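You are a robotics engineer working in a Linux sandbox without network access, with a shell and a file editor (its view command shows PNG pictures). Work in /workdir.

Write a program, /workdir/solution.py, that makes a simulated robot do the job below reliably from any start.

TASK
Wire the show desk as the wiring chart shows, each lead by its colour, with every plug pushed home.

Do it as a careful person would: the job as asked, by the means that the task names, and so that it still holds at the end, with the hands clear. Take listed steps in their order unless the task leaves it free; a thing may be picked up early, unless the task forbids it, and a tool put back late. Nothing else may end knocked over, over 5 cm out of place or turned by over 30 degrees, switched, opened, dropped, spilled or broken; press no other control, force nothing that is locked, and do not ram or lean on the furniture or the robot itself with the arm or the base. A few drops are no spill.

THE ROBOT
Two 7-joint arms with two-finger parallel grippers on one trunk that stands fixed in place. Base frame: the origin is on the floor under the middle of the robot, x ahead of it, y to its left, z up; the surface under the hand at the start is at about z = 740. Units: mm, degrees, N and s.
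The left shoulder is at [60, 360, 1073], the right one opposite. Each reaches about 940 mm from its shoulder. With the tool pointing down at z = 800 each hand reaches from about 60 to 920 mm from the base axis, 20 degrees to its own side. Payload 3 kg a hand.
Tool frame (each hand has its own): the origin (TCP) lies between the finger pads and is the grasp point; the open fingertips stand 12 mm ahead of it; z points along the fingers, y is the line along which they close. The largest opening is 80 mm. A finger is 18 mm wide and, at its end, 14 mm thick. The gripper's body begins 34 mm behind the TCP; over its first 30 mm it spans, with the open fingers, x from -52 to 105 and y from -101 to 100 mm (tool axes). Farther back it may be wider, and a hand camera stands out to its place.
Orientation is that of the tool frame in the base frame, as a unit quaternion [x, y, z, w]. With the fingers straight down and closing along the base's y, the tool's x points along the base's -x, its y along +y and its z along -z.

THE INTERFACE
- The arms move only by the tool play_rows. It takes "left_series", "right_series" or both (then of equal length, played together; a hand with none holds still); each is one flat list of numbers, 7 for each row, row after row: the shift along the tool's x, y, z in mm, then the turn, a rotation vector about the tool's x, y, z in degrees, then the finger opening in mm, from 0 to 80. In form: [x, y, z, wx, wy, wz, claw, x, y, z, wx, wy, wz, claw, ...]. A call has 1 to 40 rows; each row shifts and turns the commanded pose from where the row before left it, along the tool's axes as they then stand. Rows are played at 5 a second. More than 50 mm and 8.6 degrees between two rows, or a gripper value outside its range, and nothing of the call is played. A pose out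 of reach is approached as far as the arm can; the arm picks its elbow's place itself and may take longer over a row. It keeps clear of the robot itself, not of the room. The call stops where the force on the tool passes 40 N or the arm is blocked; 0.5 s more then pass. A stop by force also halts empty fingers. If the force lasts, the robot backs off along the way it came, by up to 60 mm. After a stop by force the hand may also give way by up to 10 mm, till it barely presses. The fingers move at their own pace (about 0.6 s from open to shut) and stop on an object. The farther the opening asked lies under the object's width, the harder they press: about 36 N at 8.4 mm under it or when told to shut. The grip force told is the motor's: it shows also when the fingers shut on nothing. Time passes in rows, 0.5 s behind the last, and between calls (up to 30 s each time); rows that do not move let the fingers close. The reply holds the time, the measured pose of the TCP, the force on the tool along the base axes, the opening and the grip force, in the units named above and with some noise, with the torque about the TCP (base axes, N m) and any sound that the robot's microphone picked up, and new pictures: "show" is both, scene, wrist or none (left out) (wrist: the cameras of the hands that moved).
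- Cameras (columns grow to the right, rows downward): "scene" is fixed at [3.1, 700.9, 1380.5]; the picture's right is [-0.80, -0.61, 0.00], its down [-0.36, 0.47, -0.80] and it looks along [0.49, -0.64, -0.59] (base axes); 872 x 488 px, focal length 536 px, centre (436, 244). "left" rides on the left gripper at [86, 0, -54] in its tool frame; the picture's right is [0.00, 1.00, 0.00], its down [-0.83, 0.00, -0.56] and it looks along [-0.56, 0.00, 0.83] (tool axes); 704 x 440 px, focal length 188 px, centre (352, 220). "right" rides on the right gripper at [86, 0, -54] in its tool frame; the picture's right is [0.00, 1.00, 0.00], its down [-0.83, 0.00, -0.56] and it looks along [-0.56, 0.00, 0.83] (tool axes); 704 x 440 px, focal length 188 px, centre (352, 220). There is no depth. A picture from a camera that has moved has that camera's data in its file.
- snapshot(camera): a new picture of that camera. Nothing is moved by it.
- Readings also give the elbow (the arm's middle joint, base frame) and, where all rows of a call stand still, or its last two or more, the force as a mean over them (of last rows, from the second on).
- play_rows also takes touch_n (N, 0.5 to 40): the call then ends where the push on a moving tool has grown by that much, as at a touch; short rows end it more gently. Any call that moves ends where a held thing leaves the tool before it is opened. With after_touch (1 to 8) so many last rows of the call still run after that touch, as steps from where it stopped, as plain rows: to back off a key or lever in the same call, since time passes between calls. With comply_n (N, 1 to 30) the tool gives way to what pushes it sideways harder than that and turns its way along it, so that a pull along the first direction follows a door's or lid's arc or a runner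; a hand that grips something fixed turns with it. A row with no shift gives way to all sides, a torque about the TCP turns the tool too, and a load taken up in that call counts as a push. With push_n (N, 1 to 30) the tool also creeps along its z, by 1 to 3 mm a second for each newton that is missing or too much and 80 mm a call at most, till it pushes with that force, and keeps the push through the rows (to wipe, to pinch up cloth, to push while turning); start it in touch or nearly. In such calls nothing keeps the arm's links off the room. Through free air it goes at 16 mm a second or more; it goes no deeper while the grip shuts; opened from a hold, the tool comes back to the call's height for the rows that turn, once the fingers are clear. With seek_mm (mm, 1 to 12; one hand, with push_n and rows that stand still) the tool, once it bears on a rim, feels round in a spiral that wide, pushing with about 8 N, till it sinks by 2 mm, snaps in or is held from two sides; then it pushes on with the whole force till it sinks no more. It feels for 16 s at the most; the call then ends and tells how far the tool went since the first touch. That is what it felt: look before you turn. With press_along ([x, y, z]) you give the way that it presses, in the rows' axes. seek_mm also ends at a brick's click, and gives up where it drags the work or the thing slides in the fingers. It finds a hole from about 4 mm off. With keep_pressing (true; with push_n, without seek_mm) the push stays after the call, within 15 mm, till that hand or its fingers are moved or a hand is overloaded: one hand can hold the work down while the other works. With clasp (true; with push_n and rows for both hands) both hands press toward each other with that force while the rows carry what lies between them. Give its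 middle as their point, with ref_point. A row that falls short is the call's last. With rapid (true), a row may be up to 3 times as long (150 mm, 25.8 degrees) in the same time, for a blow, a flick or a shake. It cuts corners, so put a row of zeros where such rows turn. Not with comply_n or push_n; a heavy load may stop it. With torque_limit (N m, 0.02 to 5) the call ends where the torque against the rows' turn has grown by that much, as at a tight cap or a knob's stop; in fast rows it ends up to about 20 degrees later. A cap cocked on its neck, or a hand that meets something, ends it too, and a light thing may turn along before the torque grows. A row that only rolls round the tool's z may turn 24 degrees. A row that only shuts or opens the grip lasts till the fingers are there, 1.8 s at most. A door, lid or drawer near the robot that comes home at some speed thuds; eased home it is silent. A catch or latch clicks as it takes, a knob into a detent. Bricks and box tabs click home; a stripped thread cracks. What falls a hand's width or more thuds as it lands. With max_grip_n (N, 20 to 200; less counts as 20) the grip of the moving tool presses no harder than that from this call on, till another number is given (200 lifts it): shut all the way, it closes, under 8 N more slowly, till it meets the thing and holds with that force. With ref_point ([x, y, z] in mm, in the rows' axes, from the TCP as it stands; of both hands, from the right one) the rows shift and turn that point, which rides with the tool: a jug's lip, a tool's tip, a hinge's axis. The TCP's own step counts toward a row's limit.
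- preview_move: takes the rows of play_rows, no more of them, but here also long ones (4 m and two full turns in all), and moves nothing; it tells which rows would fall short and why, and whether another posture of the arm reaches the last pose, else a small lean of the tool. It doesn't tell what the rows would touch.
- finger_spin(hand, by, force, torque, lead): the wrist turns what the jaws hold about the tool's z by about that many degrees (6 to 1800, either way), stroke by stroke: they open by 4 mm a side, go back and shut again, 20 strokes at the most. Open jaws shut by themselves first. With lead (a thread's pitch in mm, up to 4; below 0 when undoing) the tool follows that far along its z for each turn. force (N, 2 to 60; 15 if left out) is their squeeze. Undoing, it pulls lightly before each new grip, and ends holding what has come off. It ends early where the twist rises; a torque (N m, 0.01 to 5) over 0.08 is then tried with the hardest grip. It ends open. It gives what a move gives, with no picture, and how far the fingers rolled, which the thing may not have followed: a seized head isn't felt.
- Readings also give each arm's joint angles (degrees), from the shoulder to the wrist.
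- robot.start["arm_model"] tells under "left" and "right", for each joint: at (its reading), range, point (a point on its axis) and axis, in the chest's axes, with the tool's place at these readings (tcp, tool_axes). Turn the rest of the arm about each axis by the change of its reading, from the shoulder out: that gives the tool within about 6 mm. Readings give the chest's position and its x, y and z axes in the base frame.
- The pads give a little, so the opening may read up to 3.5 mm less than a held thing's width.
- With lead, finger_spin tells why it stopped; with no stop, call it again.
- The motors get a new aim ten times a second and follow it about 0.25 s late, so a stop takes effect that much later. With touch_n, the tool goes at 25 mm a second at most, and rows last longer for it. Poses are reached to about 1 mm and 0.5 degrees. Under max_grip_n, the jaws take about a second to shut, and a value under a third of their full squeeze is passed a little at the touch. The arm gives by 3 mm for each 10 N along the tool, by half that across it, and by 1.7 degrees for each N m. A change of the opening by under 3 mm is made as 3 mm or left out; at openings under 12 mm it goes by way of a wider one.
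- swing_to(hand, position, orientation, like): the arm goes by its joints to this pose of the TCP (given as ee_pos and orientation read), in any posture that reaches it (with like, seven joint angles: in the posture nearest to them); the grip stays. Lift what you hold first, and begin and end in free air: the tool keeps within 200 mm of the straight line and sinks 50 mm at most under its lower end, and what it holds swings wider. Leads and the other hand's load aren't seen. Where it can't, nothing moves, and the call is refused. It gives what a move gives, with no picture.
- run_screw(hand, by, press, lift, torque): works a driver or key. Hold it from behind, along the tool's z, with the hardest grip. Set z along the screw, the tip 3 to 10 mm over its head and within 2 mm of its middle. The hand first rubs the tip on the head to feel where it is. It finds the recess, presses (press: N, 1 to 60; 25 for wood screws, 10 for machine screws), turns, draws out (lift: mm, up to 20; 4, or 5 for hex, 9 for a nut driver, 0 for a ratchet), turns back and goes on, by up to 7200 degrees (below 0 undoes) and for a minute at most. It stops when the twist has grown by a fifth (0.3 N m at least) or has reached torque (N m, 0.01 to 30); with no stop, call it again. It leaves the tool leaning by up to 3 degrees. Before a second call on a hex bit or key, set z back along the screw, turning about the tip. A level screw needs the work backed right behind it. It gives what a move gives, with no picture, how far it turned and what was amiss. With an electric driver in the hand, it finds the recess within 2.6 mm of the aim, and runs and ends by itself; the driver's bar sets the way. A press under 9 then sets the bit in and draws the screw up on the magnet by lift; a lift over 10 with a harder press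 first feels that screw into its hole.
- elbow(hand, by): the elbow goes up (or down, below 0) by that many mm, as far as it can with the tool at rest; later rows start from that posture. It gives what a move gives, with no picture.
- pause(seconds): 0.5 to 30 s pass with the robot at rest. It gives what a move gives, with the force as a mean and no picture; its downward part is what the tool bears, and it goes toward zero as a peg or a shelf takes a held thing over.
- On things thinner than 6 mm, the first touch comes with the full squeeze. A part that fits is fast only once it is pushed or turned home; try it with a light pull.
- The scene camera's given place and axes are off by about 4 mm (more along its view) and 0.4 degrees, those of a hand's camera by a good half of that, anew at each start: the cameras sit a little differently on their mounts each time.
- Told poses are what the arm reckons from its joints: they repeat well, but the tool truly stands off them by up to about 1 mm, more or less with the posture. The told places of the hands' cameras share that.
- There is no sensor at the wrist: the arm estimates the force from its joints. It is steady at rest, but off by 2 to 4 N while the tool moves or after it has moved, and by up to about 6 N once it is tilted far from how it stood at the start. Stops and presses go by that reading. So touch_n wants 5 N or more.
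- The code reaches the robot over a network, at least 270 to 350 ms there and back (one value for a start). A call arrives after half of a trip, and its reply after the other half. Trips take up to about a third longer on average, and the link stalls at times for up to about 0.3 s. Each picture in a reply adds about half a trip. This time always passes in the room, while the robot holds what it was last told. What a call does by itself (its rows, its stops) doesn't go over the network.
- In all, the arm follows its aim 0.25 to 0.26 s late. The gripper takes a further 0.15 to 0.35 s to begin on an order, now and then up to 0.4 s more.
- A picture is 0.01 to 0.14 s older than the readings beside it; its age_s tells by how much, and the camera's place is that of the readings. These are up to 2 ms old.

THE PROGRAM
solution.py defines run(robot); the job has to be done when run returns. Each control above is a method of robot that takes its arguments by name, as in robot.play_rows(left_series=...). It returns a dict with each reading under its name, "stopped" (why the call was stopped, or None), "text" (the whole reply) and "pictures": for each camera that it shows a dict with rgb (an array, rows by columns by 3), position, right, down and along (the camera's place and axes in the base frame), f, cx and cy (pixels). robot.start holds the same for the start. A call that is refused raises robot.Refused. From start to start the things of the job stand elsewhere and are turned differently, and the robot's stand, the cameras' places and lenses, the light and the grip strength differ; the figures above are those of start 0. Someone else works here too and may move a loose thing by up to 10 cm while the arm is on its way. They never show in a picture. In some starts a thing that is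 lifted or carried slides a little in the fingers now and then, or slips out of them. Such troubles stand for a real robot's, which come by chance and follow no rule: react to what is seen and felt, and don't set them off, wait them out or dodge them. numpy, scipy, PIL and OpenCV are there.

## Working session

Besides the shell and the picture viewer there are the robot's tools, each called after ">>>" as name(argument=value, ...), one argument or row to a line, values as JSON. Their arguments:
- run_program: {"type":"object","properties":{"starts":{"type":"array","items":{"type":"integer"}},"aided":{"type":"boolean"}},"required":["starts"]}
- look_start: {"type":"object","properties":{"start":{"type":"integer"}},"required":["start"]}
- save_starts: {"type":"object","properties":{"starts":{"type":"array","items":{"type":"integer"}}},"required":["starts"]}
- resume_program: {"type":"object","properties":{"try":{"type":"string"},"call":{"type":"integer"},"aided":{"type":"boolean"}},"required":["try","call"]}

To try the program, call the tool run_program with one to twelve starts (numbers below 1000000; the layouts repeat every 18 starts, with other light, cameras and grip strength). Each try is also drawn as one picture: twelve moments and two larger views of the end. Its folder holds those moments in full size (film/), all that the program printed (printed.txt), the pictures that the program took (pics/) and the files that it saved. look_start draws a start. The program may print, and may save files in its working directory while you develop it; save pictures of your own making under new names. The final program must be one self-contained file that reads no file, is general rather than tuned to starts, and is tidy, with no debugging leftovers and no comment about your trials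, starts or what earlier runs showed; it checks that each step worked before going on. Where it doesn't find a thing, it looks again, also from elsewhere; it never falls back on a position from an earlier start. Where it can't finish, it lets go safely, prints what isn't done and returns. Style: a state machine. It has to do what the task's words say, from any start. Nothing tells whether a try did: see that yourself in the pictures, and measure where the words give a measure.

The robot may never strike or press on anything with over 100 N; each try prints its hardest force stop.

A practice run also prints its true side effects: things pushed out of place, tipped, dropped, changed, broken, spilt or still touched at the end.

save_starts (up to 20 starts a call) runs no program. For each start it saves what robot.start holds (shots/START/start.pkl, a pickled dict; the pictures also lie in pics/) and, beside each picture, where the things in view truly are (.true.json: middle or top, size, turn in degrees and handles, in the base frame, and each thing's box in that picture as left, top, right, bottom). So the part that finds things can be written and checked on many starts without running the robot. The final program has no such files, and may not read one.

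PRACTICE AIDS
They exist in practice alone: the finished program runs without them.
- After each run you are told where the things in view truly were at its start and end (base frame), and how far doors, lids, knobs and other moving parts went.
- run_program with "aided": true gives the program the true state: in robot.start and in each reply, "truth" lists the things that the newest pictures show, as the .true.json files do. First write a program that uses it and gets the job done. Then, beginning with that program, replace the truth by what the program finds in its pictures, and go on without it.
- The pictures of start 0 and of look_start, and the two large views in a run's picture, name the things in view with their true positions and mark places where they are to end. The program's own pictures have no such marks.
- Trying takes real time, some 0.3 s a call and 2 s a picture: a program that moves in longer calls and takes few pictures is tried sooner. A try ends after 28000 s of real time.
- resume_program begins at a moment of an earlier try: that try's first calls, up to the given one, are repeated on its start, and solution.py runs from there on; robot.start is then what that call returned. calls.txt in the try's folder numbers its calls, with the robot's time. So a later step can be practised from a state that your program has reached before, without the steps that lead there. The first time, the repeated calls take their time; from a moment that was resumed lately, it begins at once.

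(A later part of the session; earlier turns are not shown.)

```bash
cd /workdir && cat src/b_view.py src/c_desk.py; cat dbg_log.py dbg_job.py; cat summ.sh lg.sh lg2.sh
```

```text
# ---------------------------------------------------------------------------------- pictures

HUE_BANDS = {                       # lowest hue, highest hue, least chroma against the grey level
    'yellow': (36, 66, 0.30), 'green': (75, 170, 0.15), 'red': (-20, 13, 0.25),
    'orange': (13, 36, 0.40), 'blue': (195, 245, 0.22),
}


def pixel_values(image, pixels, beyond=0.0):
    """The image's values at these (column, row) places, between pixels too."""
    if image.ndim == 3:
        return np.stack([pixel_values(image[..., k], pixels, beyond) for k in range(3)], axis=-1)
    return ndimage.map_coordinates(image, [pixels[..., 1], pixels[..., 0]], np.float32, 1, cval=beyond)


def disc(size):
    return cv2.getStructuringElement(cv2.MORPH_ELLIPSE, (size, size))


class Paint:
    """Which pixels of a picture have which lead's colour, once its greys are made neutral."""

    def __init__(self, rgb, usable, span):
        """span: a width in pixels that no black thing of interest fills."""
        grey = rgb.mean(axis=2)
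        plain = usable & (grey > 0.8 * np.median(grey[usable])) & (np.ptp(rgb, axis=2) < 0.3 * grey)
        white = np.median(rgb[plain if plain.sum() > 200 else usable], axis=0)
        self.rgb = cv2.GaussianBlur((rgb / np.maximum(white, 1)).astype(np.float32), (0, 0), 0.6)
        self.grey = self.rgb.mean(axis=2)
        hue = cv2.cvtColor(self.rgb, cv2.COLOR_RGB2HSV)[..., 0]
        spread = np.ptp(self.rgb, axis=2)
        chroma = spread / np.clip(self.grey * 1.4, 0.5, 1.0)
        self.masks = {colour: ((hue - low) % 360 < high - low) & (chroma > least) & usable
                      for colour, (low, high, least) in HUE_BANDS.items()}
        self.hued = np.any(list(self.masks.values()), axis=0)
        ground = cv2.morphologyEx(np.minimum(self.grey, 1.15), cv2.MORPH_CLOSE, disc(int(span) | 1))
        self.masks['black'] = (self.grey < 0.6 * ground) & (spread < 0.13) & usable & ~self.hued
        self._strengths = {'black': -np.log(self.grey + 0.1) / 0.8}

    def foreign(self, colour):
        return self.hued & ~self.masks[colour]

    def strength(self, colour):
        """An image that is about 1 on this colour and 0 on the greys around it."""
        if colour not in self._strengths:
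            mix = np.cos(np.radians(KINDS[colour].hue - np.array([0, 120, 240])))
            tint = self.rgb @ mix.astype(np.float32) / np.sqrt(self.grey + 0.05)
            tint[self.foreign(colour)] = 0
            own = self.masks[colour]
            self._strengths[colour] = np.clip(tint / (np.median(tint[own]) if own.any() else 1.0), -0.2, 1.0)
        return self._strengths[colour]


class View:
    """A hand camera's picture, with the camera's pose corrected for the error of its mount."""

    def __init__(self, picture, frame, tool, gap, mount):
        self.rgb = np.asarray(picture['rgb'])[..., :3].astype(np.float32)
        self.grey = self.rgb.mean(axis=2)
        u, _, v = np.linalg.svd(np.column_stack([picture[k] for k in ('right', 'down', 'along')]))
        self.told = frame.inverse() @ Pose(np.asarray(picture['position'], float), u @ v)
        self.camera = self.told.nudged(mount)
        self.f = float(picture['f'])
        self.centre = np.array([picture['cx'], picture['cy']]) - 0.5
        self.tool, self.gap = tool, gap
        self.open = self._past_gripper()

    @cached_property
    def paint(self):
        return Paint(self.rgb, self.open, np.clip(45 * self.f / self.camera.p[2], 25, 75))

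    def project(self, points, camera=None):
        q = (camera or self.camera).into(points)
        return self.centre + self.f * q[..., :2] / np.maximum(q[..., 2:], 1e-3)

    def on_panel(self, pixel):
        """The point of the devices' fronts that shows at this pixel."""
        ray = self.camera.R @ [*(pixel - self.centre) / self.f, 1.0]
        return self.camera.p - ray * self.camera.p[0] / ray[0]

    def sample(self, image, points, beyond=0.0):
        return pixel_values(image, self.project(points), beyond)

    def sees(self, points):
        return self.sample(self.open, points) > 0.99

    def outline(self, points):
        """The convex outline of these points in the picture."""
        return cv2.convexHull(self.project(points).astype(np.float32))[:, 0]

    def stencil(self, *solids):
        """The pixels that these convex solids cover."""
        mask = np.zeros(self.grey.shape, np.uint8)
        for solid in solids:
            corners = np.clip(self.outline(solid), -4000, 4000)
            cv2.fillConvexPoly(mask, np.round(corners * 16).astype(np.int32), 1, shift=4)
        return mask.astype(bool)

    def _past_gripper(self):
        solids = [box([-25, 25], [-110, 110], [-60, -32])]
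        for side in (-1, 1):
            inner = self.gap / 2 - 3
            pad = box([-12, 12], side * (inner + np.array([0, 20])), [-13, 15])
            root = box([-14, 14], side * (inner + np.array([6, 36])), [-40, -24])
            solids += [pad, np.vstack([pad[pad[:, 2] < 0], root])]
        return ~self.stencil(*(self.tool.out(solid) for solid in solids))


def colour_share(views, colour, points, covered=0.0):
    """For each point, the share of the views that show this colour there.

    Another lead's colour, which may lie over it, counts as the share covered.
    """
    own = seen = 0.0
    for view in views:
        pixels = view.project(points)
        own = own + pixel_values(view.paint.masks[colour], pixels)
        if covered:
            own = own + covered * pixel_values(view.paint.foreign(colour), pixels)
        seen = seen + pixel_values(view.open, pixels)
    return own / np.maximum(seen, 1.0)


# ---------------------------------------------------------------------------------- the devices

def find_row(views):
    """The desk frame, from the long edge between the devices' dark tops and their light fronts.

    None where no such edge shows.
    """
    along, depth = np.arange(-600.0, 601.0, 4.0), np.arange(330.0, 900.0, 2.0)
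    grid = np.stack(np.broadcast_arrays(depth[:, None], along, DEVICE_HEIGHT), axis=-1)
    logs = [np.where(view.open, np.log(view.grey + 8), np.nan) for view in views]
    best = (0.0, None, None, None)
    for yaw in np.arange(-30.0, 30.1, 1.0):
        points = grid @ turn('Z', yaw).T
        edge = np.zeros(grid.shape[:2])
        for view, log in zip(views, logs):
            light = view.sample(log, points, np.nan)
            front = np.roll(light, 2, axis=0)
            top = np.maximum(np.roll(light, -2, axis=0), np.roll(light, -4, axis=0))
            edge = np.maximum(edge, np.clip(np.nan_to_num(front - top) / 0.6, 0, 1) ** 2)
        score = edge[5:-5].sum(axis=1)
        k = int(score.argmax()) + 5
        if score.max() > best[0]:
            best = (score.max(), yaw, depth[k], edge[k - 2:k + 3].max(axis=0))
    score, yaw, front, edge = best
    if score < 70:
        return None
    runs, _ = ndimage.label(ndimage.binary_closing(ndimage.binary_opening(edge > 0.3, [1] * 4), [1] * 25))
    span = along[runs == np.bincount(runs[runs > 0]).argmax()]
    return level(0, 0, 0, yaw) @ level(front, (span[0] + span[-1]) / 2, 0)


def socket_marks(view):
    """The pixels at the middles of the dark sockets that this view shows on the light panels."""
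    cell = 0.5
    along = view.camera.p[1] + np.arange(230.0, -230.0, -cell)
    height = SOCKET_HEIGHT + np.arange(24.0, -24.0, -cell)
    points = np.stack(np.broadcast_arrays(0.0, along, height[:, None]), axis=-1)
    light = cv2.GaussianBlur(view.sample(view.grey, points), (0, 0), 1.0)
    seen = view.sees(points)
    panel = np.minimum(*(cv2.morphologyEx(light, cv2.MORPH_CLOSE, np.ones(size, np.uint8))
                         for size in ((29, 41), (1, 45))))
    dark = 1 - light / np.maximum(panel, 1)
    blobs, _ = ndimage.label(ndimage.binary_opening(dark > 0.25, disc(7)))
    marks = []
    for k, (rows, cols) in enumerate(ndimage.find_objects(blobs), 1):
        blob = blobs == k
        tall, wide = (rows.stop - rows.start) * cell, (cols.stop - cols.start) * cell
        if not (4 <= tall <= 14 and 5 <= wide <= 20 and blob[rows, cols].mean() > 0.65):
            continue
        near = ndimage.binary_dilation(blob, iterations=4)
        ring = ndimage.binary_dilation(near, iterations=5) & ~near
        if not seen[ring].all() or np.percentile(light[ring], 5) < 0.72 * np.median(light[ring]):
            continue
        weight = np.clip(dark / np.median(dark[blob]) - 0.25, 0, 0.5) * near
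        middle = np.tensordot(weight, points, 2) / weight.sum()
        if abs(middle[2] - SOCKET_HEIGHT) < 13:
            marks.append(view.project(middle))
    return marks


def measure_sockets(views):
    """Fits one camera's mount error and the line of sockets to views from several sides.

    Returns the mount error, the corrected desk frame and the sockets' y from left to right, or None.
    """
    mount = np.zeros(6)
    for _ in range(2):
        marks = []
        for view in views:
            view.camera = view.told.nudged(mount)
            marks += [(view.on_panel(pixel)[1], view, pixel) for pixel in socket_marks(view)]
        marks.sort(key=lambda mark: -mark[0])
        cuts = np.flatnonzero(np.diff([mark[0] for mark in marks]) < -14) + 1
        groups = [[marks[k] for k in group] for group in np.split(np.arange(len(marks)), cuts) if len(group) >= 2]
        if len(groups) < 5:
            return None

        def errors(x):
            cameras = {view: view.told.nudged(x[:6]) for view in views}
            points = level(x[6], 0, 0, x[7]).out(box([0], x[8:], [SOCKET_HEIGHT]))
            misses = [(view.project(point, cameras[view]) - pixel) / 0.4
                      for point, group in zip(points, groups) for _, view, pixel in group]
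            return np.concatenate([*misses, x[:3] / 5.0, x[3:6] / 0.3])

        first = [*mount, 0.0, 0.0, *(np.median([mark[0] for mark in group]) for group in groups)]
        fit = least_squares(errors, first, loss='soft_l1')
        mount = fit.x[:6]
    if np.median(np.abs(fit.fun[:-6])) > 2.0:
        return None
    return mount, level(fit.x[6], 0, 0, fit.x[7]), fit.x[8:]


def read_chart(view):
    """For each colour, the number of its port on the mixer and on the devices, from the left.

    None unless the whole chart shows.
    """
    along, rise = np.arange(340.0, -340.0, -1.0), np.arange(340.0, 0.0, -1.0)[:, None]
    easel = np.stack(np.broadcast_arrays(110 + 0.5 * rise, along, DEVICE_HEIGHT + 0.87 * rise), axis=-1)
    paint = Paint(view.sample(view.rgb, easel), view.sees(easel), 41)
    ends = []
    for colour in HUE_BANDS:
        parts, _ = ndimage.label(paint.masks[colour])
        strokes = []
        for k, (rows, _) in enumerate(ndimage.find_objects(parts), 1):
            part, tall = parts == k, rows.stop - rows.start
            if tall > 40 and part.sum() < 20 * tall:
                strokes.append([(np.flatnonzero(part[row]).mean(), row) for row in (rows.start, rows.stop - 1)])
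        ends += sorted(strokes, key=lambda stroke: stroke[0][1] - stroke[1][1])[:1]
    if len(ends) < 3:
        return None
    upper, lower = np.transpose(ends, (1, 0, 2))
    mixer, devices = read_ports(paint, upper, 1, MIXER_PORTS), read_ports(paint, lower, -1, DEVICE_PORTS)
    return mixer and devices and {colour: (mixer[colour], devices[colour]) for colour in COLOURS}


def read_ports(paint, ends, inward, count):
    """The number of the port at which each colour's line ends, along one row of the chart's ports."""
    ink = paint.rgb.min(axis=2)
    slope = np.median([(a[1] - b[1]) / (a[0] - b[0] + 1e-6) for a, b in itertools.combinations(ends, 2)])
    cols = np.arange(ink.shape[1], dtype=float)
    rows = slope * cols + np.median(ends[:, 1] - slope * ends[:, 0])
    light = np.min([pixel_values(ink, np.column_stack([cols, rows - inward * d])) for d in (0, 2)], axis=0)
    left, right = int(ends[:, 0].min()), int(ends[:, 0].max())
    runs, _ = ndimage.label(light < 0.6 * np.median(light[left:right + 1]))
    width = np.median(np.bincount(runs)[runs[ends[:, 0].astype(int)]])
    ports = [(run.start + run.stop) // 2 for run, in ndimage.find_objects(runs)
             if 0.7 * width < run.stop - run.start < 1.4 * width and left - 8 * width < run.start < right + 8 * width]
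    found = []
    for number, col in enumerate(ports):
        first, last = sorted(int(rows[col] + inward * width * d) for d in (0.65, 1.1))
        stub = np.s_[first:last + 1, max(col - 5, 0):col + 6]
        share = {colour: paint.masks[colour][stub].mean() for colour in COLOURS}
        colour = max(share, key=share.get)
        if share[colour] > 0.2:
            found.append((colour, number))
    return dict(found) if len(ports) == count and len(found) == len(dict(found)) == len(COLOURS) else None


import json as _json, sys as _sys, time as _time
_view0=Arm.view
TAG=['']
def _view(self):
    v=_view0(self)
    cam=self.frame@v.told
    with open('views.jsonl','a') as f:
        f.write(_json.dumps(dict(hand=self.name,tag=TAG[0],t=self.reply['time_s'],cam=cam.p.tolist(),along=cam.R[:,2].tolist(),p=v.tool.p.tolist(),R=v.tool.R.tolist(),gap=v.gap,mount=list(map(float,self.mount)),
            frame=[*self.frame.p.tolist(),self.frame.yaw],truth=[t for t in self.reply.get('truth',[]) if 'plug' in t['name']]))+'\n')
    NV[0]+=1
    return v
NV=[0]; NC=[0]
Arm.view=_view

def _log(*a):
    with open('log.txt','a') as f: f.write(' '.join(str(x) for x in a)+'\n')
np.set_printoptions(precision=1,suppress=True,linewidth=200)
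_play0=Arm._arrive
def _play(self,reply,end):
    ok=_play0(self,reply,end)
    extra=[l for l in self.reply['text'].split('\n') if l.startswith(('heard','the ','stopped')) ]
    extra=[e.replace('the commanded pose is now the measured one','').replace('tool went since the first touch','').replace('it sank and bears again, or is held from two sides','sank')[:130] for e in extra]
    if extra: _log('     !',self.reply['time_s'],self.pose.p,'F',self.reply[self.name+'_force'],'gap',self.gap,extra)
    elif self.off_by(end)[0]>3 or self.off_by(end)[1]>2: _log('     ! short',self.reply['time_s'],self.pose.p,np.array(self.off_by(end)))
    return ok
Arm._arrive=_play
_note0=Arm._note
def _note(self,reply):
    _note0(self,reply)
    with open('joints.txt','a') as f: f.write(f"{reply['time_s']} {self.name[0]} {TAG[0].split(' ')[0]} {np.array(reply[self.name+'_ee_pos']).round()} t{-self.pose.pitch:.0f} y{facing(self.pose):.0f} q {np.array(reply[self.name+'_joint angles']).round()} e {np.array(reply[self.name+'_elbow']).round()}\n".replace('. ',' ').replace('.]',']'))
Arm._note=_note
_fit0=fit_plug
def fit_plug(views,colour,guess,freedom,*a,**k):
    r=_fit0(views,colour,guess,freedom,*a,**k)
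    d=guess.inverse()@r.pose
    if freedom is IN_HAND or freedom is UNDER_HAND:
        _log('     fit','hand' if freedom is IN_HAND else 'hover',d.p,Rotation.from_matrix(d.R).as_rotvec(degrees=True),'m %.2f'%r.match,'v',NV[0]-1)
    if freedom is IN_SOCKET: SEAT.append(f'{colour[:3]}{d.p[0]:+.1f}/{r.match:.2f}/{body_share(views,r):.2f}')
    return r
SEAT=[]
def _nm(e): return ('K' if e.colour=='black' else e.colour[0].upper())+e.name[0]
def _run(self):
    state=self.find_desk; n=0
    while state:
        name=state.__name__; TAG[0]=name+(' '+_nm(self.end) if self.end else ''); t0=_time.process_time()
        state=state(); a=self.arm; n+=1
        s=f"{a.reply['time_s'] if a else 0} {name}"
        if name=='find_chart': s+=f' {self.chart}'
        if name=='find_sockets': s+=' '+' '.join(f'{x.frame.p} {x.frame.yaw:.2f} {x.mount}' for x in self.arms)+' '+' '.join(f'{_nm(e)}{e.y:.1f}' for e in self.ends)
        if name=='survey':
            s+=f' v{NV[0]-3} '+' '.join(f'{_nm(e)}'+('=' if e.home else f'({e.plug.pose.p[0]:.0f},{e.plug.pose.p[1]:.0f},{e.plug.pose.p[2]:.1f},{e.plug.pose.yaw:.0f},{e.plug.match:.2f})' if e.plug else '?') for e in self.ends if e.arm is a)+' | '+' '.join(SEAT); SEAT.clear()
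        if name=='choose' and state in (self.pick,self.tug):
            g=self.grasp; P=self.planner
            s+=f' {_nm(self.end)} try{self.end.tries}'
            if g: s+=f' at {g.tool.p} yaw {wrap(facing(g.tool)):.0f} tilt {-g.tool.pitch:.0f} gap {g.gap:.0f} cost {g.cost:.2f}'+(f' TUG to {g.path[-1].p}' if g.on_cord else ' RETREAT' if g.path else '')+(' UNDER' if P.under_a_cord(self.end) else '')
            s+=' | '+' '.join(f'{_nm(e)}:'+(f'{x.cost:.1f}' if x else 'X') for e,x in P.grasps.items() if not x or x.cost>0)
        if name in ('pick','push','tug','lay_down','tip_over','square_up'): s+=f' tcp {a.pose.p} yaw {facing(a.pose):.1f} tilt {-a.pose.pitch:.1f} gap {a.gap}'
        if name=='push': s+=f' standoff {self.standoff():.1f}'
        if name in ('survey','choose'): s+=f' cpu {_time.process_time()-t0:.1f}'
        if not (name in('lift','carry','line_up','let_go') and state.__name__ in ('carry','line_up','push','survey')): _log(s,'->',state.__name__ if state else None)
        if n>330: break
    left=[_nm(e) for e in self.ends if not e.home]
    _log('END',left); print('left:',left)
Job.run=_run
#!/bin/bash
# per-run event counts and odd lines
for r in runs/$1_*; do
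 echo "== ${r#runs/} $(tail -2 $r/log.txt | head -1 | cut -d' ' -f1)s tugs=$(grep -c ' tug tcp' $r/log.txt) under=$(grep -c UNDER $r/log.txt) retreat=$(grep -c RETREAT $r/log.txt) tip=$(grep -c 'tip_over tcp' $r/log.txt) repush=$(grep -c 'square_up tcp' $r/log.txt) lay=$(grep -c 'lay_down tcp' $r/log.txt) missed=$(grep -c 'pick tcp.*let_go' $r/log.txt) doubt=$(grep -c 'pick tcp.*survey' $r/log.txt) search=$(grep -c 'survey v.*-> survey' $r/log.txt) $(tail -1 $r/log.txt)"
 grep '!' $r/log.txt | grep -v -e 'heard: snap' | sed -E -e 's/stopped in row [0-9]+ \((left|right) hand\)//' -e 's/the force on the tool changed by as much as was asked.*/TOUCH/' -e 's/ +/ /g' | cut -c1-130
done
#!/bin/bash
# compact log: lg.sh run [from to]
grep -v -e 'fit hover' -e 'choose cpu' -e 'find_' runs/$1/log.txt | sed -E -e 's/ cpu [0-9.]*//' -e 's/stopped in row [0-9]+ \((left|right) hand\)//' -e 's/,(1\.00|0\.9[0-9])\)/)/g' -e 's/ \| ([a-z]{3}[-+][0-9.]+\/[0-9.]+\/[0-9.]+ ?)* *->/ ->/' -e 's/ -> (choose|pick|lift|let_go)$//' -e 's/the force on the tool changed by as much as was asked.*/TOUCH/' -e 's/ +/ /g' | awk -v a=${2:-0} -v b=${3:-99999} '{t=($1 ~ /^[0-9.]+$/)?$1:t; if(t>=a && t<=b) print}' | cut -c1-220
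#!/bin/bash
# very compact log
./lg.sh "$@" | grep -v -e ' pick tcp.*gap [0-9.]*$' -e "heard: snap" -e 'push tcp.*standoff -\?[01]\.[0-9]$' -e 'fit hand.* m \(1.00\|0.[89]\)' -e 'leant' | sed -E -e 's/ at \[[^]]*\]//' -e 's/ gap [0-9]+ cost 0.00//' -e 's/ tilt 8 / /' -e 's/ survey v/ v/' -e 's/ choose / > /' -e 's/ [A-Z][md]=//g' | cut -c1-180
```

```bash
cd /workdir && grep -n -B6 -A6 'Kd try' runs/017_start45/log.txt | cut -c1-260 | head -60; cat t_seat.py
```

```text
51-     fit hover [-0.4 -0.2  0. ] [ 0.  -0.3  0.7] m 0.74 v 55
52-430.1 pick tcp [-52.5 -52.   14.6] yaw -10.0 tilt 8.0 gap 11.8 -> lift
53-     fit hand [ 0.  -0.4  0.4] [ 0.   0.6 -0.2] m 0.82 v 56
54-     ! 446.1 [ -9.1 -17.2  40.4] F [-6.0, -3.0, 4.2] gap 11.8 ['the right : [13.7, 0.4, -0.4]', 'heard: snap', 'stopped in row 10 (right hand): sank; ']
55-446.1 push tcp [ -9.1 -17.2  40.4] yaw 0.1 tilt 3.9 gap 11.8 standoff -7.9 -> let_go
56-462.9 survey v57 Om(-137,-105,6.8,-1,0.98) Od(-139,-165,6.5,-2,1.00) Km= Kd(-60,-111,6.9,-12,1.00) Bm(-97,-294,7.3,-4,1.00) Bd(-102,-354,7.0,-4,1.00) | bla+0.7/0.83/0.96 cpu 3.2 -> choose
57:462.9 choose Kd try1 at [ -62.7 -110.8   14.3] yaw -12 tilt 8 gap 22 cost 0.00 | Gd:X Om:0.4 cpu 0.2 -> pick
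58-     fit hover [0.  0.2 0. ] [ 0.  -0.4  1.3] m 0.78 v 60
59-476.6 pick tcp [ -62.7 -110.4   14.1] yaw -11.8 tilt 8.1 gap 11.8 -> lift
60-     fit hand [ 0.  -0.3 -0.2] [-0.   0.8 -0.3] m 0.99 v 61
61-     ! 497.5 [ -17.2 -260.8   38.8] F [5.1, 0.3, -0.6] gap 11.8 ['the right : [6.5, -0.7, -0.2]', 'heard: snap', 'stopped in row 10 (right hand): sank; ']
62-497.5 push tcp [ -17.2 -260.8   38.8] yaw 1.9 tilt 8.3 gap 11.8 standoff 0.1 -> let_go
63-     ! short 501.3 [ -20.5 -261.    89.6] [3.3 0.1]
from t_plan import *
import glob,pickle
rows=[]
for run in sorted(glob.glob('runs/'+sys.argv[1]+'_*')):
    run=run[5:]; V=run_views(run); log=open(f'runs/{run}/log.txt').read()
    sy={n:float(y) for n,y in re.findall(r'([A-Z][md])(-?[0-9.]+)',[l for l in log.split('\n') if 'find_sockets' in l and 'survey' in l][0])}
    for h in 'lr':
        i=[int(x) for x in re.findall(r'survey v(\d+) ',log) if V[int(x)]['hand'][0]==h][-1]
        vs=[mview(m) for m in V[i:i+3]]; fr=level(*V[i]['frame'])
        T=[t for m in V[i:i+3] for t in m['truth']]
        for n,y in sy.items():
            if (n[0] in 'OKB')!=(h=='r'): continue
            seat=level(-14,y,32); p=fit_plug(vs,CN[n[0]],seat,IN_SOCKET); d=p.pose.p-seat.p
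            t=[t for t in T if np.linalg.norm(fr.into(t['centre'])-seat.p)<20 and CN[n[0]] in t['name']]
            rows.append((run,n,*d,p.pose.yaw,p.pose.pitch,p.match,wrap(t[0]['yaw']+90,180) if t else np.nan))
for n in sy:
    R=np.array([r[2:] for r in rows if r[1]==n]); ok=~(np.abs(R[:,6])>1.5)
    print(n,'dx %.2f..%.2f  dy %.1f..%.1f dz %.1f..%.1f yaw %.1f..%.1f pitch %.1f..%.1f match %.2f'%(*[f(R[ok,k]) for k in range(5) for f in (min,max)],R[:,5].min()),'| skewed',[tuple(r[[0,3,6]].round(1).tolist()) for r in R[~ok]])
```

```bash
cd /workdir && cat runs/017_*/log.txt | grep 'heard: snap' | head -20 | cut -c1-260; python3 - <<'E'
import re,glob,numpy as np
rows=[]
for f in sorted(glob.glob('runs/01[57]_*/log.txt')):
    L=open(f).read().split('\n')
    cur=None
    for i,l in enumerate(L):
        m=re.search(r'choose (\w\w) try',l)
        if m: cur=m.group(1)
        if 'heard: snap' in l:
            F=re.search(r'F \[([^]]*)\]',l).group(1)
            F=np.array([float(x) for x in F.split(',')])
            nxt=[x for x in L[i+1:i+4] if ' push tcp' in x]
            so=re.search(r'standoff (\S+)',nxt[0]).group(1) if nxt else None
            rows.append((f.split('/')[1],cur,F,so))
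Fx=np.array([r[2][0] for r in rows])
print(len(rows),np.percentile(Fx,[0,5,25,50,75,95,100]))
for r in rows:
    if r[2][0]>-10: print(r)
E
```

```text
     ! 129.4 [-15.5 392.6  41.1] F [-1.4, 1.1, -0.5] gap 20.1 ['the left : [7.0, 0.2, 0.8]', 'heard: snap', 'stopped in row 10 (left hand): sank; ']
     ! 171.2 [-15.8 135.5  40.6] F [-3.8, 0.0, -0.2] gap 20.1 ['the left : [6.8, 0.1, 0.1]', 'heard: snap', 'stopped in row 10 (left hand): sank; ']
     ! 214.9 [-17.2 255.5  39. ] F [-0.5, 0.4, 1.0] gap 13.9 ['the left : [20.9, -0.1, 0.7]', 'heard: snap', 'stopped in row 10 (left hand): sank; ']
     ! 256.7 [-12.5  59.5  39. ] F [-1.8, 0.6, 1.1] gap 13.8 ['the left : [23.1, 0.1, 1.4]', 'heard: snap', 'stopped in row 10 (left hand): sank; ']
     ! 296.3 [-21.2 346.4  38.7] F [-1.5, 0.8, -0.4] gap 15.3 ['the left : [8.9, 0.0, 1.0]', 'heard: snap', 'stopped in row 10 (left hand): sank; ']
     ! 386.3 [ -14.7 -258.7   39.5] F [0.3, -1.9, 2.7] gap 11.6 ['the right : [8.6, 0.2, 0.8]', 'heard: snap', 'stopped in row 10 (right hand): sank; ']
     ! 428.3 [-13.4 -15.7  39.4] F [-1.5, -2.8, 0.0] gap 11.6 ['the right : [9.9, 0.2, 0.5]', 'heard: snap', 'stopped in row 10 (right hand): sank; ']
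     ! 467.6 [-17.2  22.4  41.6] F [-1.5, -3.1, 1.7] gap 16.2 ['the right : [6.9, 0.1, 0.8]', 'heard: snap', 'stopped in row 10 (right hand): sank; ']
     ! 521.6 [ -13.2 -169.    41.1] F [-1.1, -2.9, -1.3] gap 16.2 ['the right : [7.1, -0.2, 0.5]', 'heard: snap', 'stopped in row 10 (right hand): sank; ']
     ! 565.7 [-15.7 -91.7  41.5] F [1.2, -1.6, 1.4] gap 20.1 ['the right : [6.9, 0.3, 0.7]', 'heard: snap', 'stopped in row 10 (right hand): sank; ']
     ! 613.0 [ -17.1 -348.3   41.8] F [-2.0, -2.3, 1.6] gap 20.1 ['the right : [7.0, 0.8, 1.8]', 'heard: snap', 'stopped in row 10 (right hand): sank; ']
     ! 678.6 [-17.2  97.5  40.6] F [-3.7, -0.9, 0.3] gap 15.3 ['the left : [9.9, -0.2, 0.5]', 'heard: snap', 'stopped in row 10 (left hand): sank; ']
     ! 120.2 [-16.8 101.6  38.9] F [-2.8, 0.3, 0.5] gap 15.2 ['the left : [8.4, -0.2, 0.4]', 'heard: snap', 'stopped in row 10 (left hand): sank; ']
     ! 194.8 [-16.8 350.6  38.6] F [-5.9, 1.3, 1.4] gap 15.2 ['the left : [8.7, -0.1, 0.3]', 'heard: snap', 'stopped in row 10 (left hand): sank; ']
     ! 252.7 [-14.1 396.6  41. ] F [-2.5, 1.6, -1.7] gap 20.0 ['the left : [7.0, -0.1, 1.2]', 'heard: snap', 'stopped in row 10 (left hand): sank; ']
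     ! 354.4 [-16.3  26.4  40.3] F [-2.3, -0.2, -0.7] gap 16.0 ['the right : [7.5, -0.3, 0.7]', 'heard: snap', 'stopped in row 10 (right hand): sank; ']
     ! 398.2 [ -16.5 -164.5   41.6] F [-1.1, 0.8, -2.1] gap 16.0 ['the right : [7.2, 0.0, 0.8]', 'heard: snap', 'stopped in row 10 (right hand): sank; ']
     ! 442.1 [ -16.2 -344.    39.3] F [-0.9, 0.8, -1.1] gap 20.0 ['the right : [6.4, 0.6, 0.1]', 'heard: snap', 'stopped in row 10 (right hand): sank; ']
     ! 485.0 [-16.  -87.4  41.3] F [-0.7, -0.5, -1.9] gap 20.0 ['the right : [7.1, 0.0, 0.6]', 'heard: snap', 'stopped in row 10 (right hand): sank; ']
     ! 537.4 [ -16.1 -254.4   39.1] F [-0.7, -0.3, -3.0] gap 11.6 ['the right : [6.4, 0.1, 1.0]', 'heard: snap', 'stopped in row 10 (right hand): sank; ']
289 [-28.2   -5.86  -2.8   -1.5   -0.4    1.06   5.1 ]
('015_start19', 'Gm', array([-0.5,  0.5,  1.4]), '-2.0')
('015_start19', 'Bd', array([ 4.5, -3.1, -9.6]), '-1.3')
('015_start19', 'Bm', array([-1.3, -1.5,  0.3]), '-0.5')
('015_start19', 'Km', array([-2. , -0.4, -1.1]), '-6.6')
('015_start19', 'Kd', array([-2.4, -1.5, -1.7]), '-3.2')
('015_start19', 'Od', array([-1.9, -1. , -1.1]), '-1.4')
('015_start19', 'Om', array([-3.5, -0.6, -1.5]), '-0.2')
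('015_start19', 'Gd', array([-0.6, -0.5,  1.7]), '-1.4')
('015_start19', 'Yd', array([-0.2,  1.2,  0.5]), '-0.8')
('015_start19', 'Ym', array([-0.8, -0.2,  1.3]), '-0.5')
('015_start19', 'Rd', array([-0.2,  0.8,  0.1]), '-2.4')
('015_start19', 'Rm', array([0.9, 0.2, 0.2]), '-2.7')
('015_start20', 'Ym', array([-4.2,  0.6, -2. ]), '-0.6')
('015_start20', 'Om', array([-1.2,  0.3, -1.3]), '0.0')
('015_start20', 'Od', array([-1.7,  0. ,  0.7]), '-0.3')
('015_start20', 'Yd', array([-4.8, -0.9,  1. ]), '0.3')
('015_start20', 'Rd', array([-2.5,  0.8, -1.8]), '-0.6')
('015_start20', 'Rm', array([-2.2,  0.9, -0.9]), '-0.6')
('015_start20', 'Gm', array([-1.7, -1.7,  0.8]), '-1.5')
('015_start20', 'Bm', array([-2.7,  0.1,  0.6]), '-0.2')
('015_start20', 'Bd', array([-7. ,  1.8, 10.4]), '-0.4')
('015_start20', 'Kd', array([-2.8,  1.8,  0.5]), '-0.1')
('015_start20', 'Gd', array([-3.1,  0. , -0.2]), '-0.6')
('015_start20', 'Km', array([-0.4,  1.6, -1.8]), '-0.3')
('015_start21', 'Gm', array([-1.1,  2.5, -0.2]), '-1.6')
('015_start21', 'Gd', array([-0.8,  2.1, -1.1]), '-1.2')
('015_start21', 'Ym', array([-1.7,  2.2,  2.3]), '-0.9')
('015_start21', 'Yd', array([-1.1,  1.7, -2.4]), '-0.8')
('015_start21', 'Rd', array([ 1.4,  1.9, -2.6]), '-2.0')
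('015_start21', 'Rm', array([-2. ,  1.6, -0.2]), '-3.4')
('015_start21', 'Km', array([-0.9,  0.4, -1.3]), '-2.1')
('015_start21', 'Kd', array([-2.8, -2.3, -1.1]), '-0.1')
('015_start21', 'Om', array([-2. ,  0.9,  0.5]), '-0.1')
('015_start21', 'Od', array([-2.9, -0.8, -1.5]), '-0.3')
('015_start21', 'Bm', array([ 0.4,  0.6, -4.8]), '-0.8')
('015_start21', 'Bd', array([-2.1,  0.5, -0.2]), '-0.1')
('015_start22', 'Ym', array([-2.5,  0.3, -1.1]), '-0.6')
('015_start22', 'Yd', array([-3. , -0.2, -0.6]), '0.9')
('015_start22', 'Rd', array([-4.2,  1.4,  0.1]), '-1.7')
('015_start22', 'Rm', array([-2.4, -1. , -2.8]), '-1.0')
('015_start22', 'Gd', array([-4.1,  2.5,  1.8]), '-0.7')
('015_start22', 'Gm', array([-3.4,  2. ,  2.3]), '0.4')
('015_start22', 'Om', array([-2.8, -0.4, -0.1]), '-0.4')
('015_start22', 'Od', array([-3.3,  0.2,  0.8]), '0.2')
('015_start22', 'Km', array([-1.4,  0.4, -1.7]), '-0.4')
('015_start22', 'Kd', array([-2. , -0.7, -2.2]), '-0.5')
('015_start22', 'Bm', array([-0.8, -0.8, -2.1]), '-0.3')
('015_start22', 'Bd', array([-2.3, -1.8,  0.6]), '-0.7')
('015_start23', 'Gm', array([-1.2, -0.4,  0.2]), '-1.2')
('015_start23', 'Gd', array([-2.1,  0.2,  1. ]), '-1.2')
('015_start23', 'Yd', array([-0.5, -0.7, -1.7]), '-0.6')
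('015_start23', 'Om', array([-5.6, -0.2,  3.4]), '-0.7')
('015_start23', 'Od', array([ 3.6,  2. , -7. ]), '0.4')
('015_start23', 'Bd', array([-0.2, -0.5, -0.2]), '-1.2')
('015_start23', 'Bm', array([-1.3,  2.2, -0.2]), '-1.2')
('015_start23', 'Kd', array([ 0.3,  1.6, -2.9]), '-0.2')
('015_start23', 'Km', array([-1.6,  0.5,  0.1]), '-1.2')
('015_start23', 'Ym', array([ 0.1, -0.2, -1.9]), '1.2')
('015_start23', 'Rm', array([-2.4,  0.3, -0.6]), '-0.8')
('015_start23', 'Rd', array([-2.5,  0.3, -0.4]), '-1.7')
('015_start24', 'Ym', array([ 0.6,  1.3, -0.4]), '-0.8')
('015_start24', 'Yd', array([-0.3,  1.3, -1. ]), '-0.8')
('015_start24', 'Rm', array([-1.8,  0.8, -2.3]), '-1.7')
('015_start24', 'Rd', array([-2.2,  1.5, -2.3]), '-1.4')
('015_start24', 'Gm', array([ 0.8,  0.9, -2. ]), '-0.9')
('015_start24', 'Kd', array([-3.3,  1.7,  0.3]), '-0.8')
('015_start24', 'Km', array([ 0. ,  2.1, -1.6]), '-0.9')
('015_start24', 'Om', array([-0.9,  1. , -0.5]), '0.2')
('015_start24', 'Od', array([-0.8,  1.8, -1.5]), '0.8')
('015_start24', 'Bd', array([ 4. ,  0.3, -2.6]), '0.1')
('015_start24', 'Bm', array([-1.4,  1.3, -1.1]), '1.0')
('015_start24', 'Gd', array([-0.4,  0.2, -1. ]), '-1.5')
('015_start25', 'Yd', array([0.1, 0.7, 0.5]), '-0.8')
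('015_start25', 'Ym', array([ 0.5, -0.8, -1.7]), '-0.4')
('015_start25', 'Rd', array([-0.7,  1.3, -1. ]), '-1.9')
('015_start25', 'Rm', array([-3. ,  0.9, -0.7]), '0.0')
('015_start25', 'Gd', array([ 0. , -0.6, -1.1]), '-1.1')
('015_start25', 'Om', array([-0.1,  0.4, -0.4]), '-0.3')
('015_start25', 'Od', array([ 0.5,  0.1, -1.4]), '0.4')
('015_start25', 'Bm', array([-3.2,  0.2, -2.3]), '-0.6')
('015_start25', 'Bd', array([ 0.3, -0.2,  1.2]), '-0.7')
('015_start25', 'Kd', array([0.1, 1.1, 1.3]), '-3.0')
('015_start25', 'Km', array([-1.8,  1.7,  0.7]), '-1.2')
('015_start25', 'Gm', array([0.3, 1.4, 0.1]), '-1.6')
('015_start28', 'Gm', array([-2.1,  0.8,  0. ]), '-1.6')
('015_start28', 'Gd', array([0.8, 2.3, 0.8]), '-1.0')
('015_start28', 'Kd', array([0.4, 2.7, 0.1]), '0.1')
('015_start28', 'Km', array([-1.9,  1.7,  1.7]), '-0.5')
('015_start28', 'Bm', array([ 0.8,  0.5, -1.4]), '-1.0')
('015_start28', 'Bd', array([ 0.2,  1.4, -0.7]), '-1.2')
('015_start28', 'Om', array([-1. , -0.8, -0.6]), '-1.5')
('015_start28', 'Od', array([ 1.4,  1.3, -3.1]), '0.3')
('015_start28', 'Ym', array([-2. ,  1.1,  1.1]), '-0.9')
('015_start28', 'Yd', array([-1.8,  2.8,  0.6]), '-0.4')
('015_start28', 'Rd', array([-2.7,  3. ,  0.9]), '-1.3')
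('015_start28', 'Rm', array([-1.6,  3.1,  0.4]), '-3.4')
('015_start30', 'Yd', array([ 0.9,  1.6, -2.1]), '0.3')
('015_start30', 'Ym', array([-1.1,  0.7, -0.3]), '-0.3')
('015_start30', 'Rd', array([ 0.1,  0.4, -1.8]), '-1.2')
('015_start30', 'Rm', array([-0.7,  1.9,  0. ]), '-1.3')
('015_start30', 'Gm', array([ 0.2,  0.9, -2.7]), '-1.1')
('015_start30', 'Gd', array([-2.3,  1.2,  2.8]), '-0.9')
('015_start30', 'Om', array([-1.3, -1.7, -0.7]), '0.5')
('015_start30', 'Od', array([-2.4, -1.8,  0.4]), '0.2')
('015_start30', 'Kd', array([-1.3, -2.7, -0.8]), '0.2')
('015_start30', 'Km', array([-1.2, -2.8,  1.4]), '1.4')
('015_start30', 'Bd', array([-0.1, -2.5, -0.6]), '-0.1')
('015_start30', 'Bm', array([-1.1, -1.6,  0.8]), '-0.2')
('015_start31', 'Yd', array([-3.3, -0.8,  1.9]), '-0.8')
('015_start31', 'Ym', array([-1.8, -0.7, -0.4]), '-0.5')
('015_start31', 'Rd', array([ 1.5, -0.3, -1.5]), '-5.9')
('015_start31', 'Rm', array([ 1.2, -2.2, -1.1]), '-3.5')
('015_start31', 'Gm', array([-2.9, -1.1,  0.1]), '-0.5')
('015_start31', 'Kd', array([-3.6,  3. ,  0.7]), '-7.1')
('015_start31', 'Km', array([-2.4,  1.5, -2.1]), '-6.4')
('015_start31', 'Om', array([-2.3,  3.1, -3.3]), '-1.4')
('015_start31', 'Od', array([-5.2,  2.8, -0.8]), '-1.1')
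('015_start31', 'Bd', array([-3.9,  1.1, -2.1]), '-0.1')
('015_start31', 'Bm', array([-3.2,  1.9, -2.2]), '-1.4')
('015_start33', 'Ym', array([-0.8, -0.6, -0.3]), '-1.0')
('015_start33', 'Yd', array([-1. ,  1. , -0.1]), '-0.7')
('015_start33', 'Rd', array([-1. ,  1. ,  0.1]), '-5.3')
('015_start33', 'Rm', array([-1. ,  0.7,  0.2]), '-2.7')
('015_start33', 'Gm', array([-3. ,  0.5, -0.2]), '-0.9')
('015_start33', 'Gd', array([-2. , -0.4,  0.6]), '-1.0')
('015_start33', 'Om', array([-1.7,  0.2,  0.7]), '-0.8')
('015_start33', 'Od', array([-1.1,  1.7, -0.9]), '-1.1')
('015_start33', 'Kd', array([-0.9,  0.2,  0.5]), '-7.3')
('015_start33', 'Km', array([-1.5,  1.9,  1.6]), '-5.1')
('015_start33', 'Bm', array([-1.1,  0.6,  1.6]), '-1.1')
('015_start33', 'Bd', array([ 0.6, -1. ,  0.4]), '-0.8')
('015_start34', 'Yd', array([-7.3, -1.6,  3.3]), '-0.9')
('015_start34', 'Ym', array([-1.4,  1.4,  0.9]), '0.6')
('015_start34', 'Rd', array([-0.4,  0.4, -0.2]), '-1.7')
('015_start34', 'Rm', array([-1.4, -1.4, -1. ]), '-1.2')
('015_start34', 'Gm', array([-1.5,  0.9, -0.4]), '-1.3')
('015_start34', 'Gd', array([-5.5, -0.2,  1.8]), '-1.8')
('015_start34', 'Kd', array([-3. , -1.1,  2.3]), '-0.2')
('015_start34', 'Om', array([-0.6, -1.4, -1.3]), '-0.0')
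('015_start34', 'Od', array([-5.6, -0.3,  3.4]), '1.1')
('015_start34', 'Bm', array([-6.9, -0.4, -0.1]), '-0.3')
('015_start34', 'Bd', array([-4.6, -2.8,  2.1]), '0.2')
('017_start36', 'Yd', array([-1.4,  1.1, -0.5]), '-0.5')
('017_start36', 'Ym', array([-3.8,  0. , -0.2]), '-0.5')
('017_start36', 'Rd', array([-0.5,  0.4,  1. ]), '-2.8')
('017_start36', 'Rm', array([-1.8,  0.6,  1.1]), '-4.0')
('017_start36', 'Gd', array([-1.5,  0.8, -0.4]), '-1.1')
('017_start36', 'Kd', array([ 0.3, -1.9,  2.7]), '-2.1')
('017_start36', 'Km', array([-1.5, -2.8,  0. ]), '-3.3')
('017_start36', 'Om', array([-1.5, -3.1,  1.7]), '-0.1')
('017_start36', 'Od', array([-1.1, -2.9, -1.3]), '-0.6')
('017_start36', 'Bm', array([ 1.2, -1.6,  1.4]), '-1.0')
('017_start36', 'Bd', array([-2. , -2.3,  1.6]), '0.2')
('017_start36', 'Gm', array([-3.7, -0.9,  0.3]), '-0.8')
('017_start41', 'Gm', array([-2.8,  0.3,  0.5]), '-1.2')
('017_start41', 'Gd', array([-5.9,  1.3,  1.4]), '-0.5')
('017_start41', 'Yd', array([-2.5,  1.6, -1.7]), '0.0')
('017_start41', 'Om', array([-2.3, -0.2, -0.7]), '-0.7')
('017_start41', 'Od', array([-1.1,  0.8, -2.1]), '-0.5')
('017_start41', 'Bd', array([-0.9,  0.8, -1.1]), '-1.3')
('017_start41', 'Bm', array([-0.7, -0.5, -1.9]), '-1.0')
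('017_start41', 'Kd', array([-0.7, -0.3, -3. ]), '-0.5')
('017_start41', 'Km', array([-2.2,  2. , -3.9]), '-0.7')
('017_start41', 'Ym', array([-3.7,  0.8,  1.2]), '-1.7')
('017_start41', 'Rd', array([-2.4,  1.3, -0.8]), '-1.4')
('017_start41', 'Rm', array([-1.2, -0.2,  0.3]), '-1.0')
('017_start42', 'Ym', array([-2.9,  0.4,  0. ]), '-0.7')
('017_start42', 'Yd', array([-2.1,  2.2,  0.2]), '-0.3')
('017_start42', 'Kd', array([-3.6, -1.9,  1.1]), '-8.0')
('017_start42', 'Km', array([-1.1, -1.2,  0.1]), '-6.8')
('017_start42', 'Om', array([-1.7, -1.8,  0.3]), '-0.3')
('017_start42', 'Rd', array([ 0.3,  1.4, -1.3]), '-5.1')
('017_start42', 'Rm', array([-0.9,  0.6,  0.2]), '-3.8')
('017_start42', 'Gm', array([-1.7,  1.8,  0.8]), '-1.1')
('017_start42', 'Gd', array([-3. ,  1.4,  0.1]), '-1.0')
('017_start42', 'Od', array([-0.4,  1.5, -2. ]), '-0.4')
('017_start42', 'Bd', array([-0.9,  0.3, -0.8]), '-1.5')
('017_start42', 'Bm', array([-1. , -2. , -2.2]), '-1.2')
('017_start43', 'Yd', array([1.1, 1.8, 2.2]), '-0.5')
('017_start43', 'Ym', array([ 2.1,  0.4, -0.4]), '0.2')
('017_start43', 'Rd', array([-1.6, -0.4,  1.7]), '-7.1')
('017_start43', 'Rm', array([ 0.1,  2. , -0.8]), '-6.4')
('017_start43', 'Om', array([-2.5,  1.2, -0.4]), '-0.8')
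('017_start43', 'Od', array([-2. ,  1.1,  0.2]), '-0.4')
('017_start43', 'Bm', array([-1.3,  1.6, -0.3]), '-0.9')
('017_start43', 'Bd', array([-6. ,  0.8,  6.8]), '-0.5')
('017_start43', 'Kd', array([-3.3,  1.3,  1.5]), '-6.8')
('017_start43', 'Km', array([-4. , -0.4,  0.8]), '-6.9')
('017_start43', 'Gd', array([0.3, 0.2, 0.1]), '0.4')
('017_start43', 'Gm', array([1.5, 0.2, 1.8]), '-0.9')
('017_start44', 'Km', array([-0.8, -0.3,  1.8]), '-1.2')
('017_start44', 'Kd', array([-2.1, -0.1,  1.9]), '-0.9')
('017_start44', 'Od', array([ 0. , -0.8,  1.5]), '0.8')
('017_start44', 'Om', array([-2.6, -1. ,  0.9]), '-1.1')
('017_start44', 'Bm', array([-1.3, -0.6,  1.1]), '-0.3')
('017_start44', 'Yd', array([-0.2, -0.2, -0.7]), '-0.9')
('017_start44', 'Ym', array([-2. , -0.1, -0.8]), '-0.7')
('017_start44', 'Gm', array([ 0.2,  1. , -0.4]), '-1.9')
('017_start44', 'Bd', array([ 0.6, -3. , -1.1]), '0.1')
('017_start44', 'Gd', array([ 1. ,  0.5, -3. ]), '-1.2')
('017_start44', 'Rd', array([ 1.1,  1.3, -2.1]), '-1.5')
('017_start44', 'Rm', array([-1.8,  0.4, -1.2]), '-1.9')
('017_start45', 'Yd', array([ 0.4, -0.4, -0.9]), '-0.0')
('017_start45', 'Ym', array([0.1, 0.2, 0.5]), '-0.8')
('017_start45', 'Rd', array([-1.1, -0.4,  0.2]), '-2.9')
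('017_start45', 'Rm', array([ 1.2,  0.6, -1.5]), '-2.6')
('017_start45', 'Gm', array([-0.4, -1.5, -1.4]), '-1.2')
('017_start45', 'Km', array([-6. , -3. ,  4.2]), '-7.9')
('017_start45', 'Kd', array([ 5.1,  0.3, -0.6]), '0.1')
('017_start45', 'Om', array([-0.4, -1.2,  2. ]), '-0.7')
('017_start45', 'Gd', array([-2.1,  0.8, -0.3]), '-0.8')
('017_start45', 'Od', array([-1.5,  0.9,  0.8]), '-0.3')
('017_start45', 'Bm', array([-0.2, -0.1, -0.2]), '-0.7')
('017_start45', 'Bd', array([-2.1, -0.6,  2. ]), '-1.6')
('017_start47', 'Gm', array([-5.5, -0.3,  0.3]), '-1.6')
('017_start47', 'Gd', array([-1. ,  0. , -2.1]), '-2.0')
('017_start47', 'Yd', array([ 0.2,  0.4, -0.5]), '0.1')
('017_start47', 'Kd', array([-1.6,  0.7, -1.4]), '-0.9')
('017_start47', 'Km', array([-2.1, -1. , -0.9]), '-1.1')
('017_start47', 'Od', array([-1.4,  2.3, -3.2]), '-1.1')
('017_start47', 'Ym', array([ 0.5,  0.7, -0.6]), '-6.2')
('017_start47', 'Rd', array([ 0.8,  0.8, -3.2]), '-1.9')
('017_start47', 'Rm', array([-0.6,  1.1, -0.1]), '-2.3')
('017_start47', 'Om', array([-1.4,  0.1,  1.6]), '-0.7')
('017_start47', 'Bm', array([-2.8, -0.4,  2.3]), '-2.4')
('017_start47', 'Bd', array([-5.7, -0.3,  5.8]), '-1.8')
('017_start48', 'Yd', array([-2.3,  0.1,  0.6]), '-0.7')
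('017_start48', 'Ym', array([-2.5,  0.2,  1.4]), '-0.3')
('017_start48', 'Rd', array([-0.2, -0.3,  0.8]), '-1.8')
('017_start48', 'Rm', array([-6.8,  1. ,  2.3]), '-0.6')
('017_start48', 'Gm', array([-5.9,  1.5,  2.1]), '-1.5')
('017_start48', 'Gd', array([-3.1,  0.3,  0.6]), '-1.3')
('017_start48', 'Om', array([-1. , -0.9,  1. ]), '-0.9')
('017_start48', 'Od', array([-0.3, -0.5,  0. ]), '-0.2')
('017_start48', 'Km', array([ 0. ,  2.5, -2.7]), '-0.0')
('017_start48', 'Bd', array([ 0.2,  1. , -0.3]), '-0.3')
('017_start48', 'Bm', array([-1.2, -0.6,  1. ]), '0.3')
('017_start50', 'Yd', array([-6.4, -0.4, -0.1]), '-0.7')
('017_start50', 'Ym', array([-4.1, -0.1, -0.9]), '-0.8')
('017_start50', 'Gm', array([-3.7,  0.4, -2.2]), '-1.4')
('017_start50', 'Gd', array([-4.9, -1.1, -2. ]), '0.2')
('017_start50', 'Rm', array([-4.5, -0.6, -1.6]), '-1.7')
('017_start50', 'Om', array([-2.8,  2.4,  0.6]), '-0.3')
('017_start50', 'Od', array([-3.2,  3. ,  1.7]), '-0.0')
('017_start50', 'Kd', array([-1.2,  2.8,  1.6]), '-0.3')
('017_start50', 'Rd', array([-4.1,  0.9, -1.9]), '-0.5')
('017_start50', 'Km', array([-1.9,  0.9, -1.7]), '-0.6')
('017_start50', 'Bm', array([-5.1,  2.3, -0.4]), '-0.9')
('017_start50', 'Bd', array([-5.8,  3.1,  3.3]), '-0.5')
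('017_start51', 'Ym', array([-3.5,  0.8,  0.4]), '-0.1')
('017_start51', 'Yd', array([-1.5, -1. ,  1.5]), '-0.3')
('017_start51', 'Rd', array([1.7, 0.8, 0.7]), '-1.6')
('017_start51', 'Rm', array([-0.3, -1.4,  0. ]), '-2.4')
('017_start51', 'Gm', array([-0.2,  0.4,  0.4]), '-1.7')
('017_start51', 'Om', array([-3.9, -2.2,  1.6]), '-1.1')
('017_start51', 'Od', array([-3. ,  1. ,  0.4]), '-0.5')
('017_start51', 'Gd', array([ 0.1, -2.5,  1. ]), '-0.3')
('017_start51', 'Km', array([-1. ,  0.1, -1.6]), '-3.1')
('017_start51', 'Bm', array([-3.5,  0.1,  0.7]), '-0.9')
('017_start51', 'Bd', array([-4.3,  1.9,  2. ]), '-0.8')
('017_start52', 'Km', array([-1.3,  1.1,  0.4]), '-0.1')
('017_start52', 'Yd', array([ 0.1,  1.2, -0.4]), '-0.6')
('017_start52', 'Ym', array([-1.7,  0.9,  0.4]), '0.6')
('017_start52', 'Rd', array([-2.2,  0.2,  2. ]), '-1.3')
('017_start52', 'Rm', array([-2.2,  0.9, -0.4]), '-1.0')
('017_start52', 'Gm', array([-1.7,  0.8, -0.1]), '-1.2')
('017_start52', 'Gd', array([-2. ,  1.2, -0.6]), '0.1')
('017_start52', 'Kd', array([-1.3,  0. , -1.1]), '0.2')
('017_start52', 'Om', array([-2.5,  1.5,  0.1]), '0.3')
('017_start52', 'Od', array([-0.8,  1.5,  0.9]), '0.5')
('017_start52', 'Bm', array([-3. ,  0.7,  1. ]), '-0.8')
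('017_start52', 'Bd', array([-0.4,  1. , -0.2]), '-0.2')
('017_start53', 'Om', array([-3.2, -1. ,  1.5]), '-0.9')
('017_start53', 'Od', array([-2.5,  0.2,  0.6]), '-0.9')
('017_start53', 'Km', array([-2.8, -0.7, -1.1]), '-7.3')
('017_start53', 'Rd', array([-0.8, -1.9,  1. ]), '-3.8')
('017_start53', 'Rm', array([0.1, 1.3, 0.4]), '-2.9')
('017_start53', 'Gd', array([-1.3, -1.4,  0.7]), '-1.1')
('017_start53', 'Gm', array([-1.2,  0.3,  0.2]), '-1.1')
('017_start53', 'Ym', array([-2.2, -1.1, -0.7]), '-1.8')
('017_start53', 'Kd', array([-0.7, -0.1, -0.5]), '-4.8')
('017_start53', 'Bm', array([-1.5, -0.3, -0.1]), '-1.0')
('017_start53', 'Bd', array([-1.6, -1. , -0.8]), '-1.8')
```

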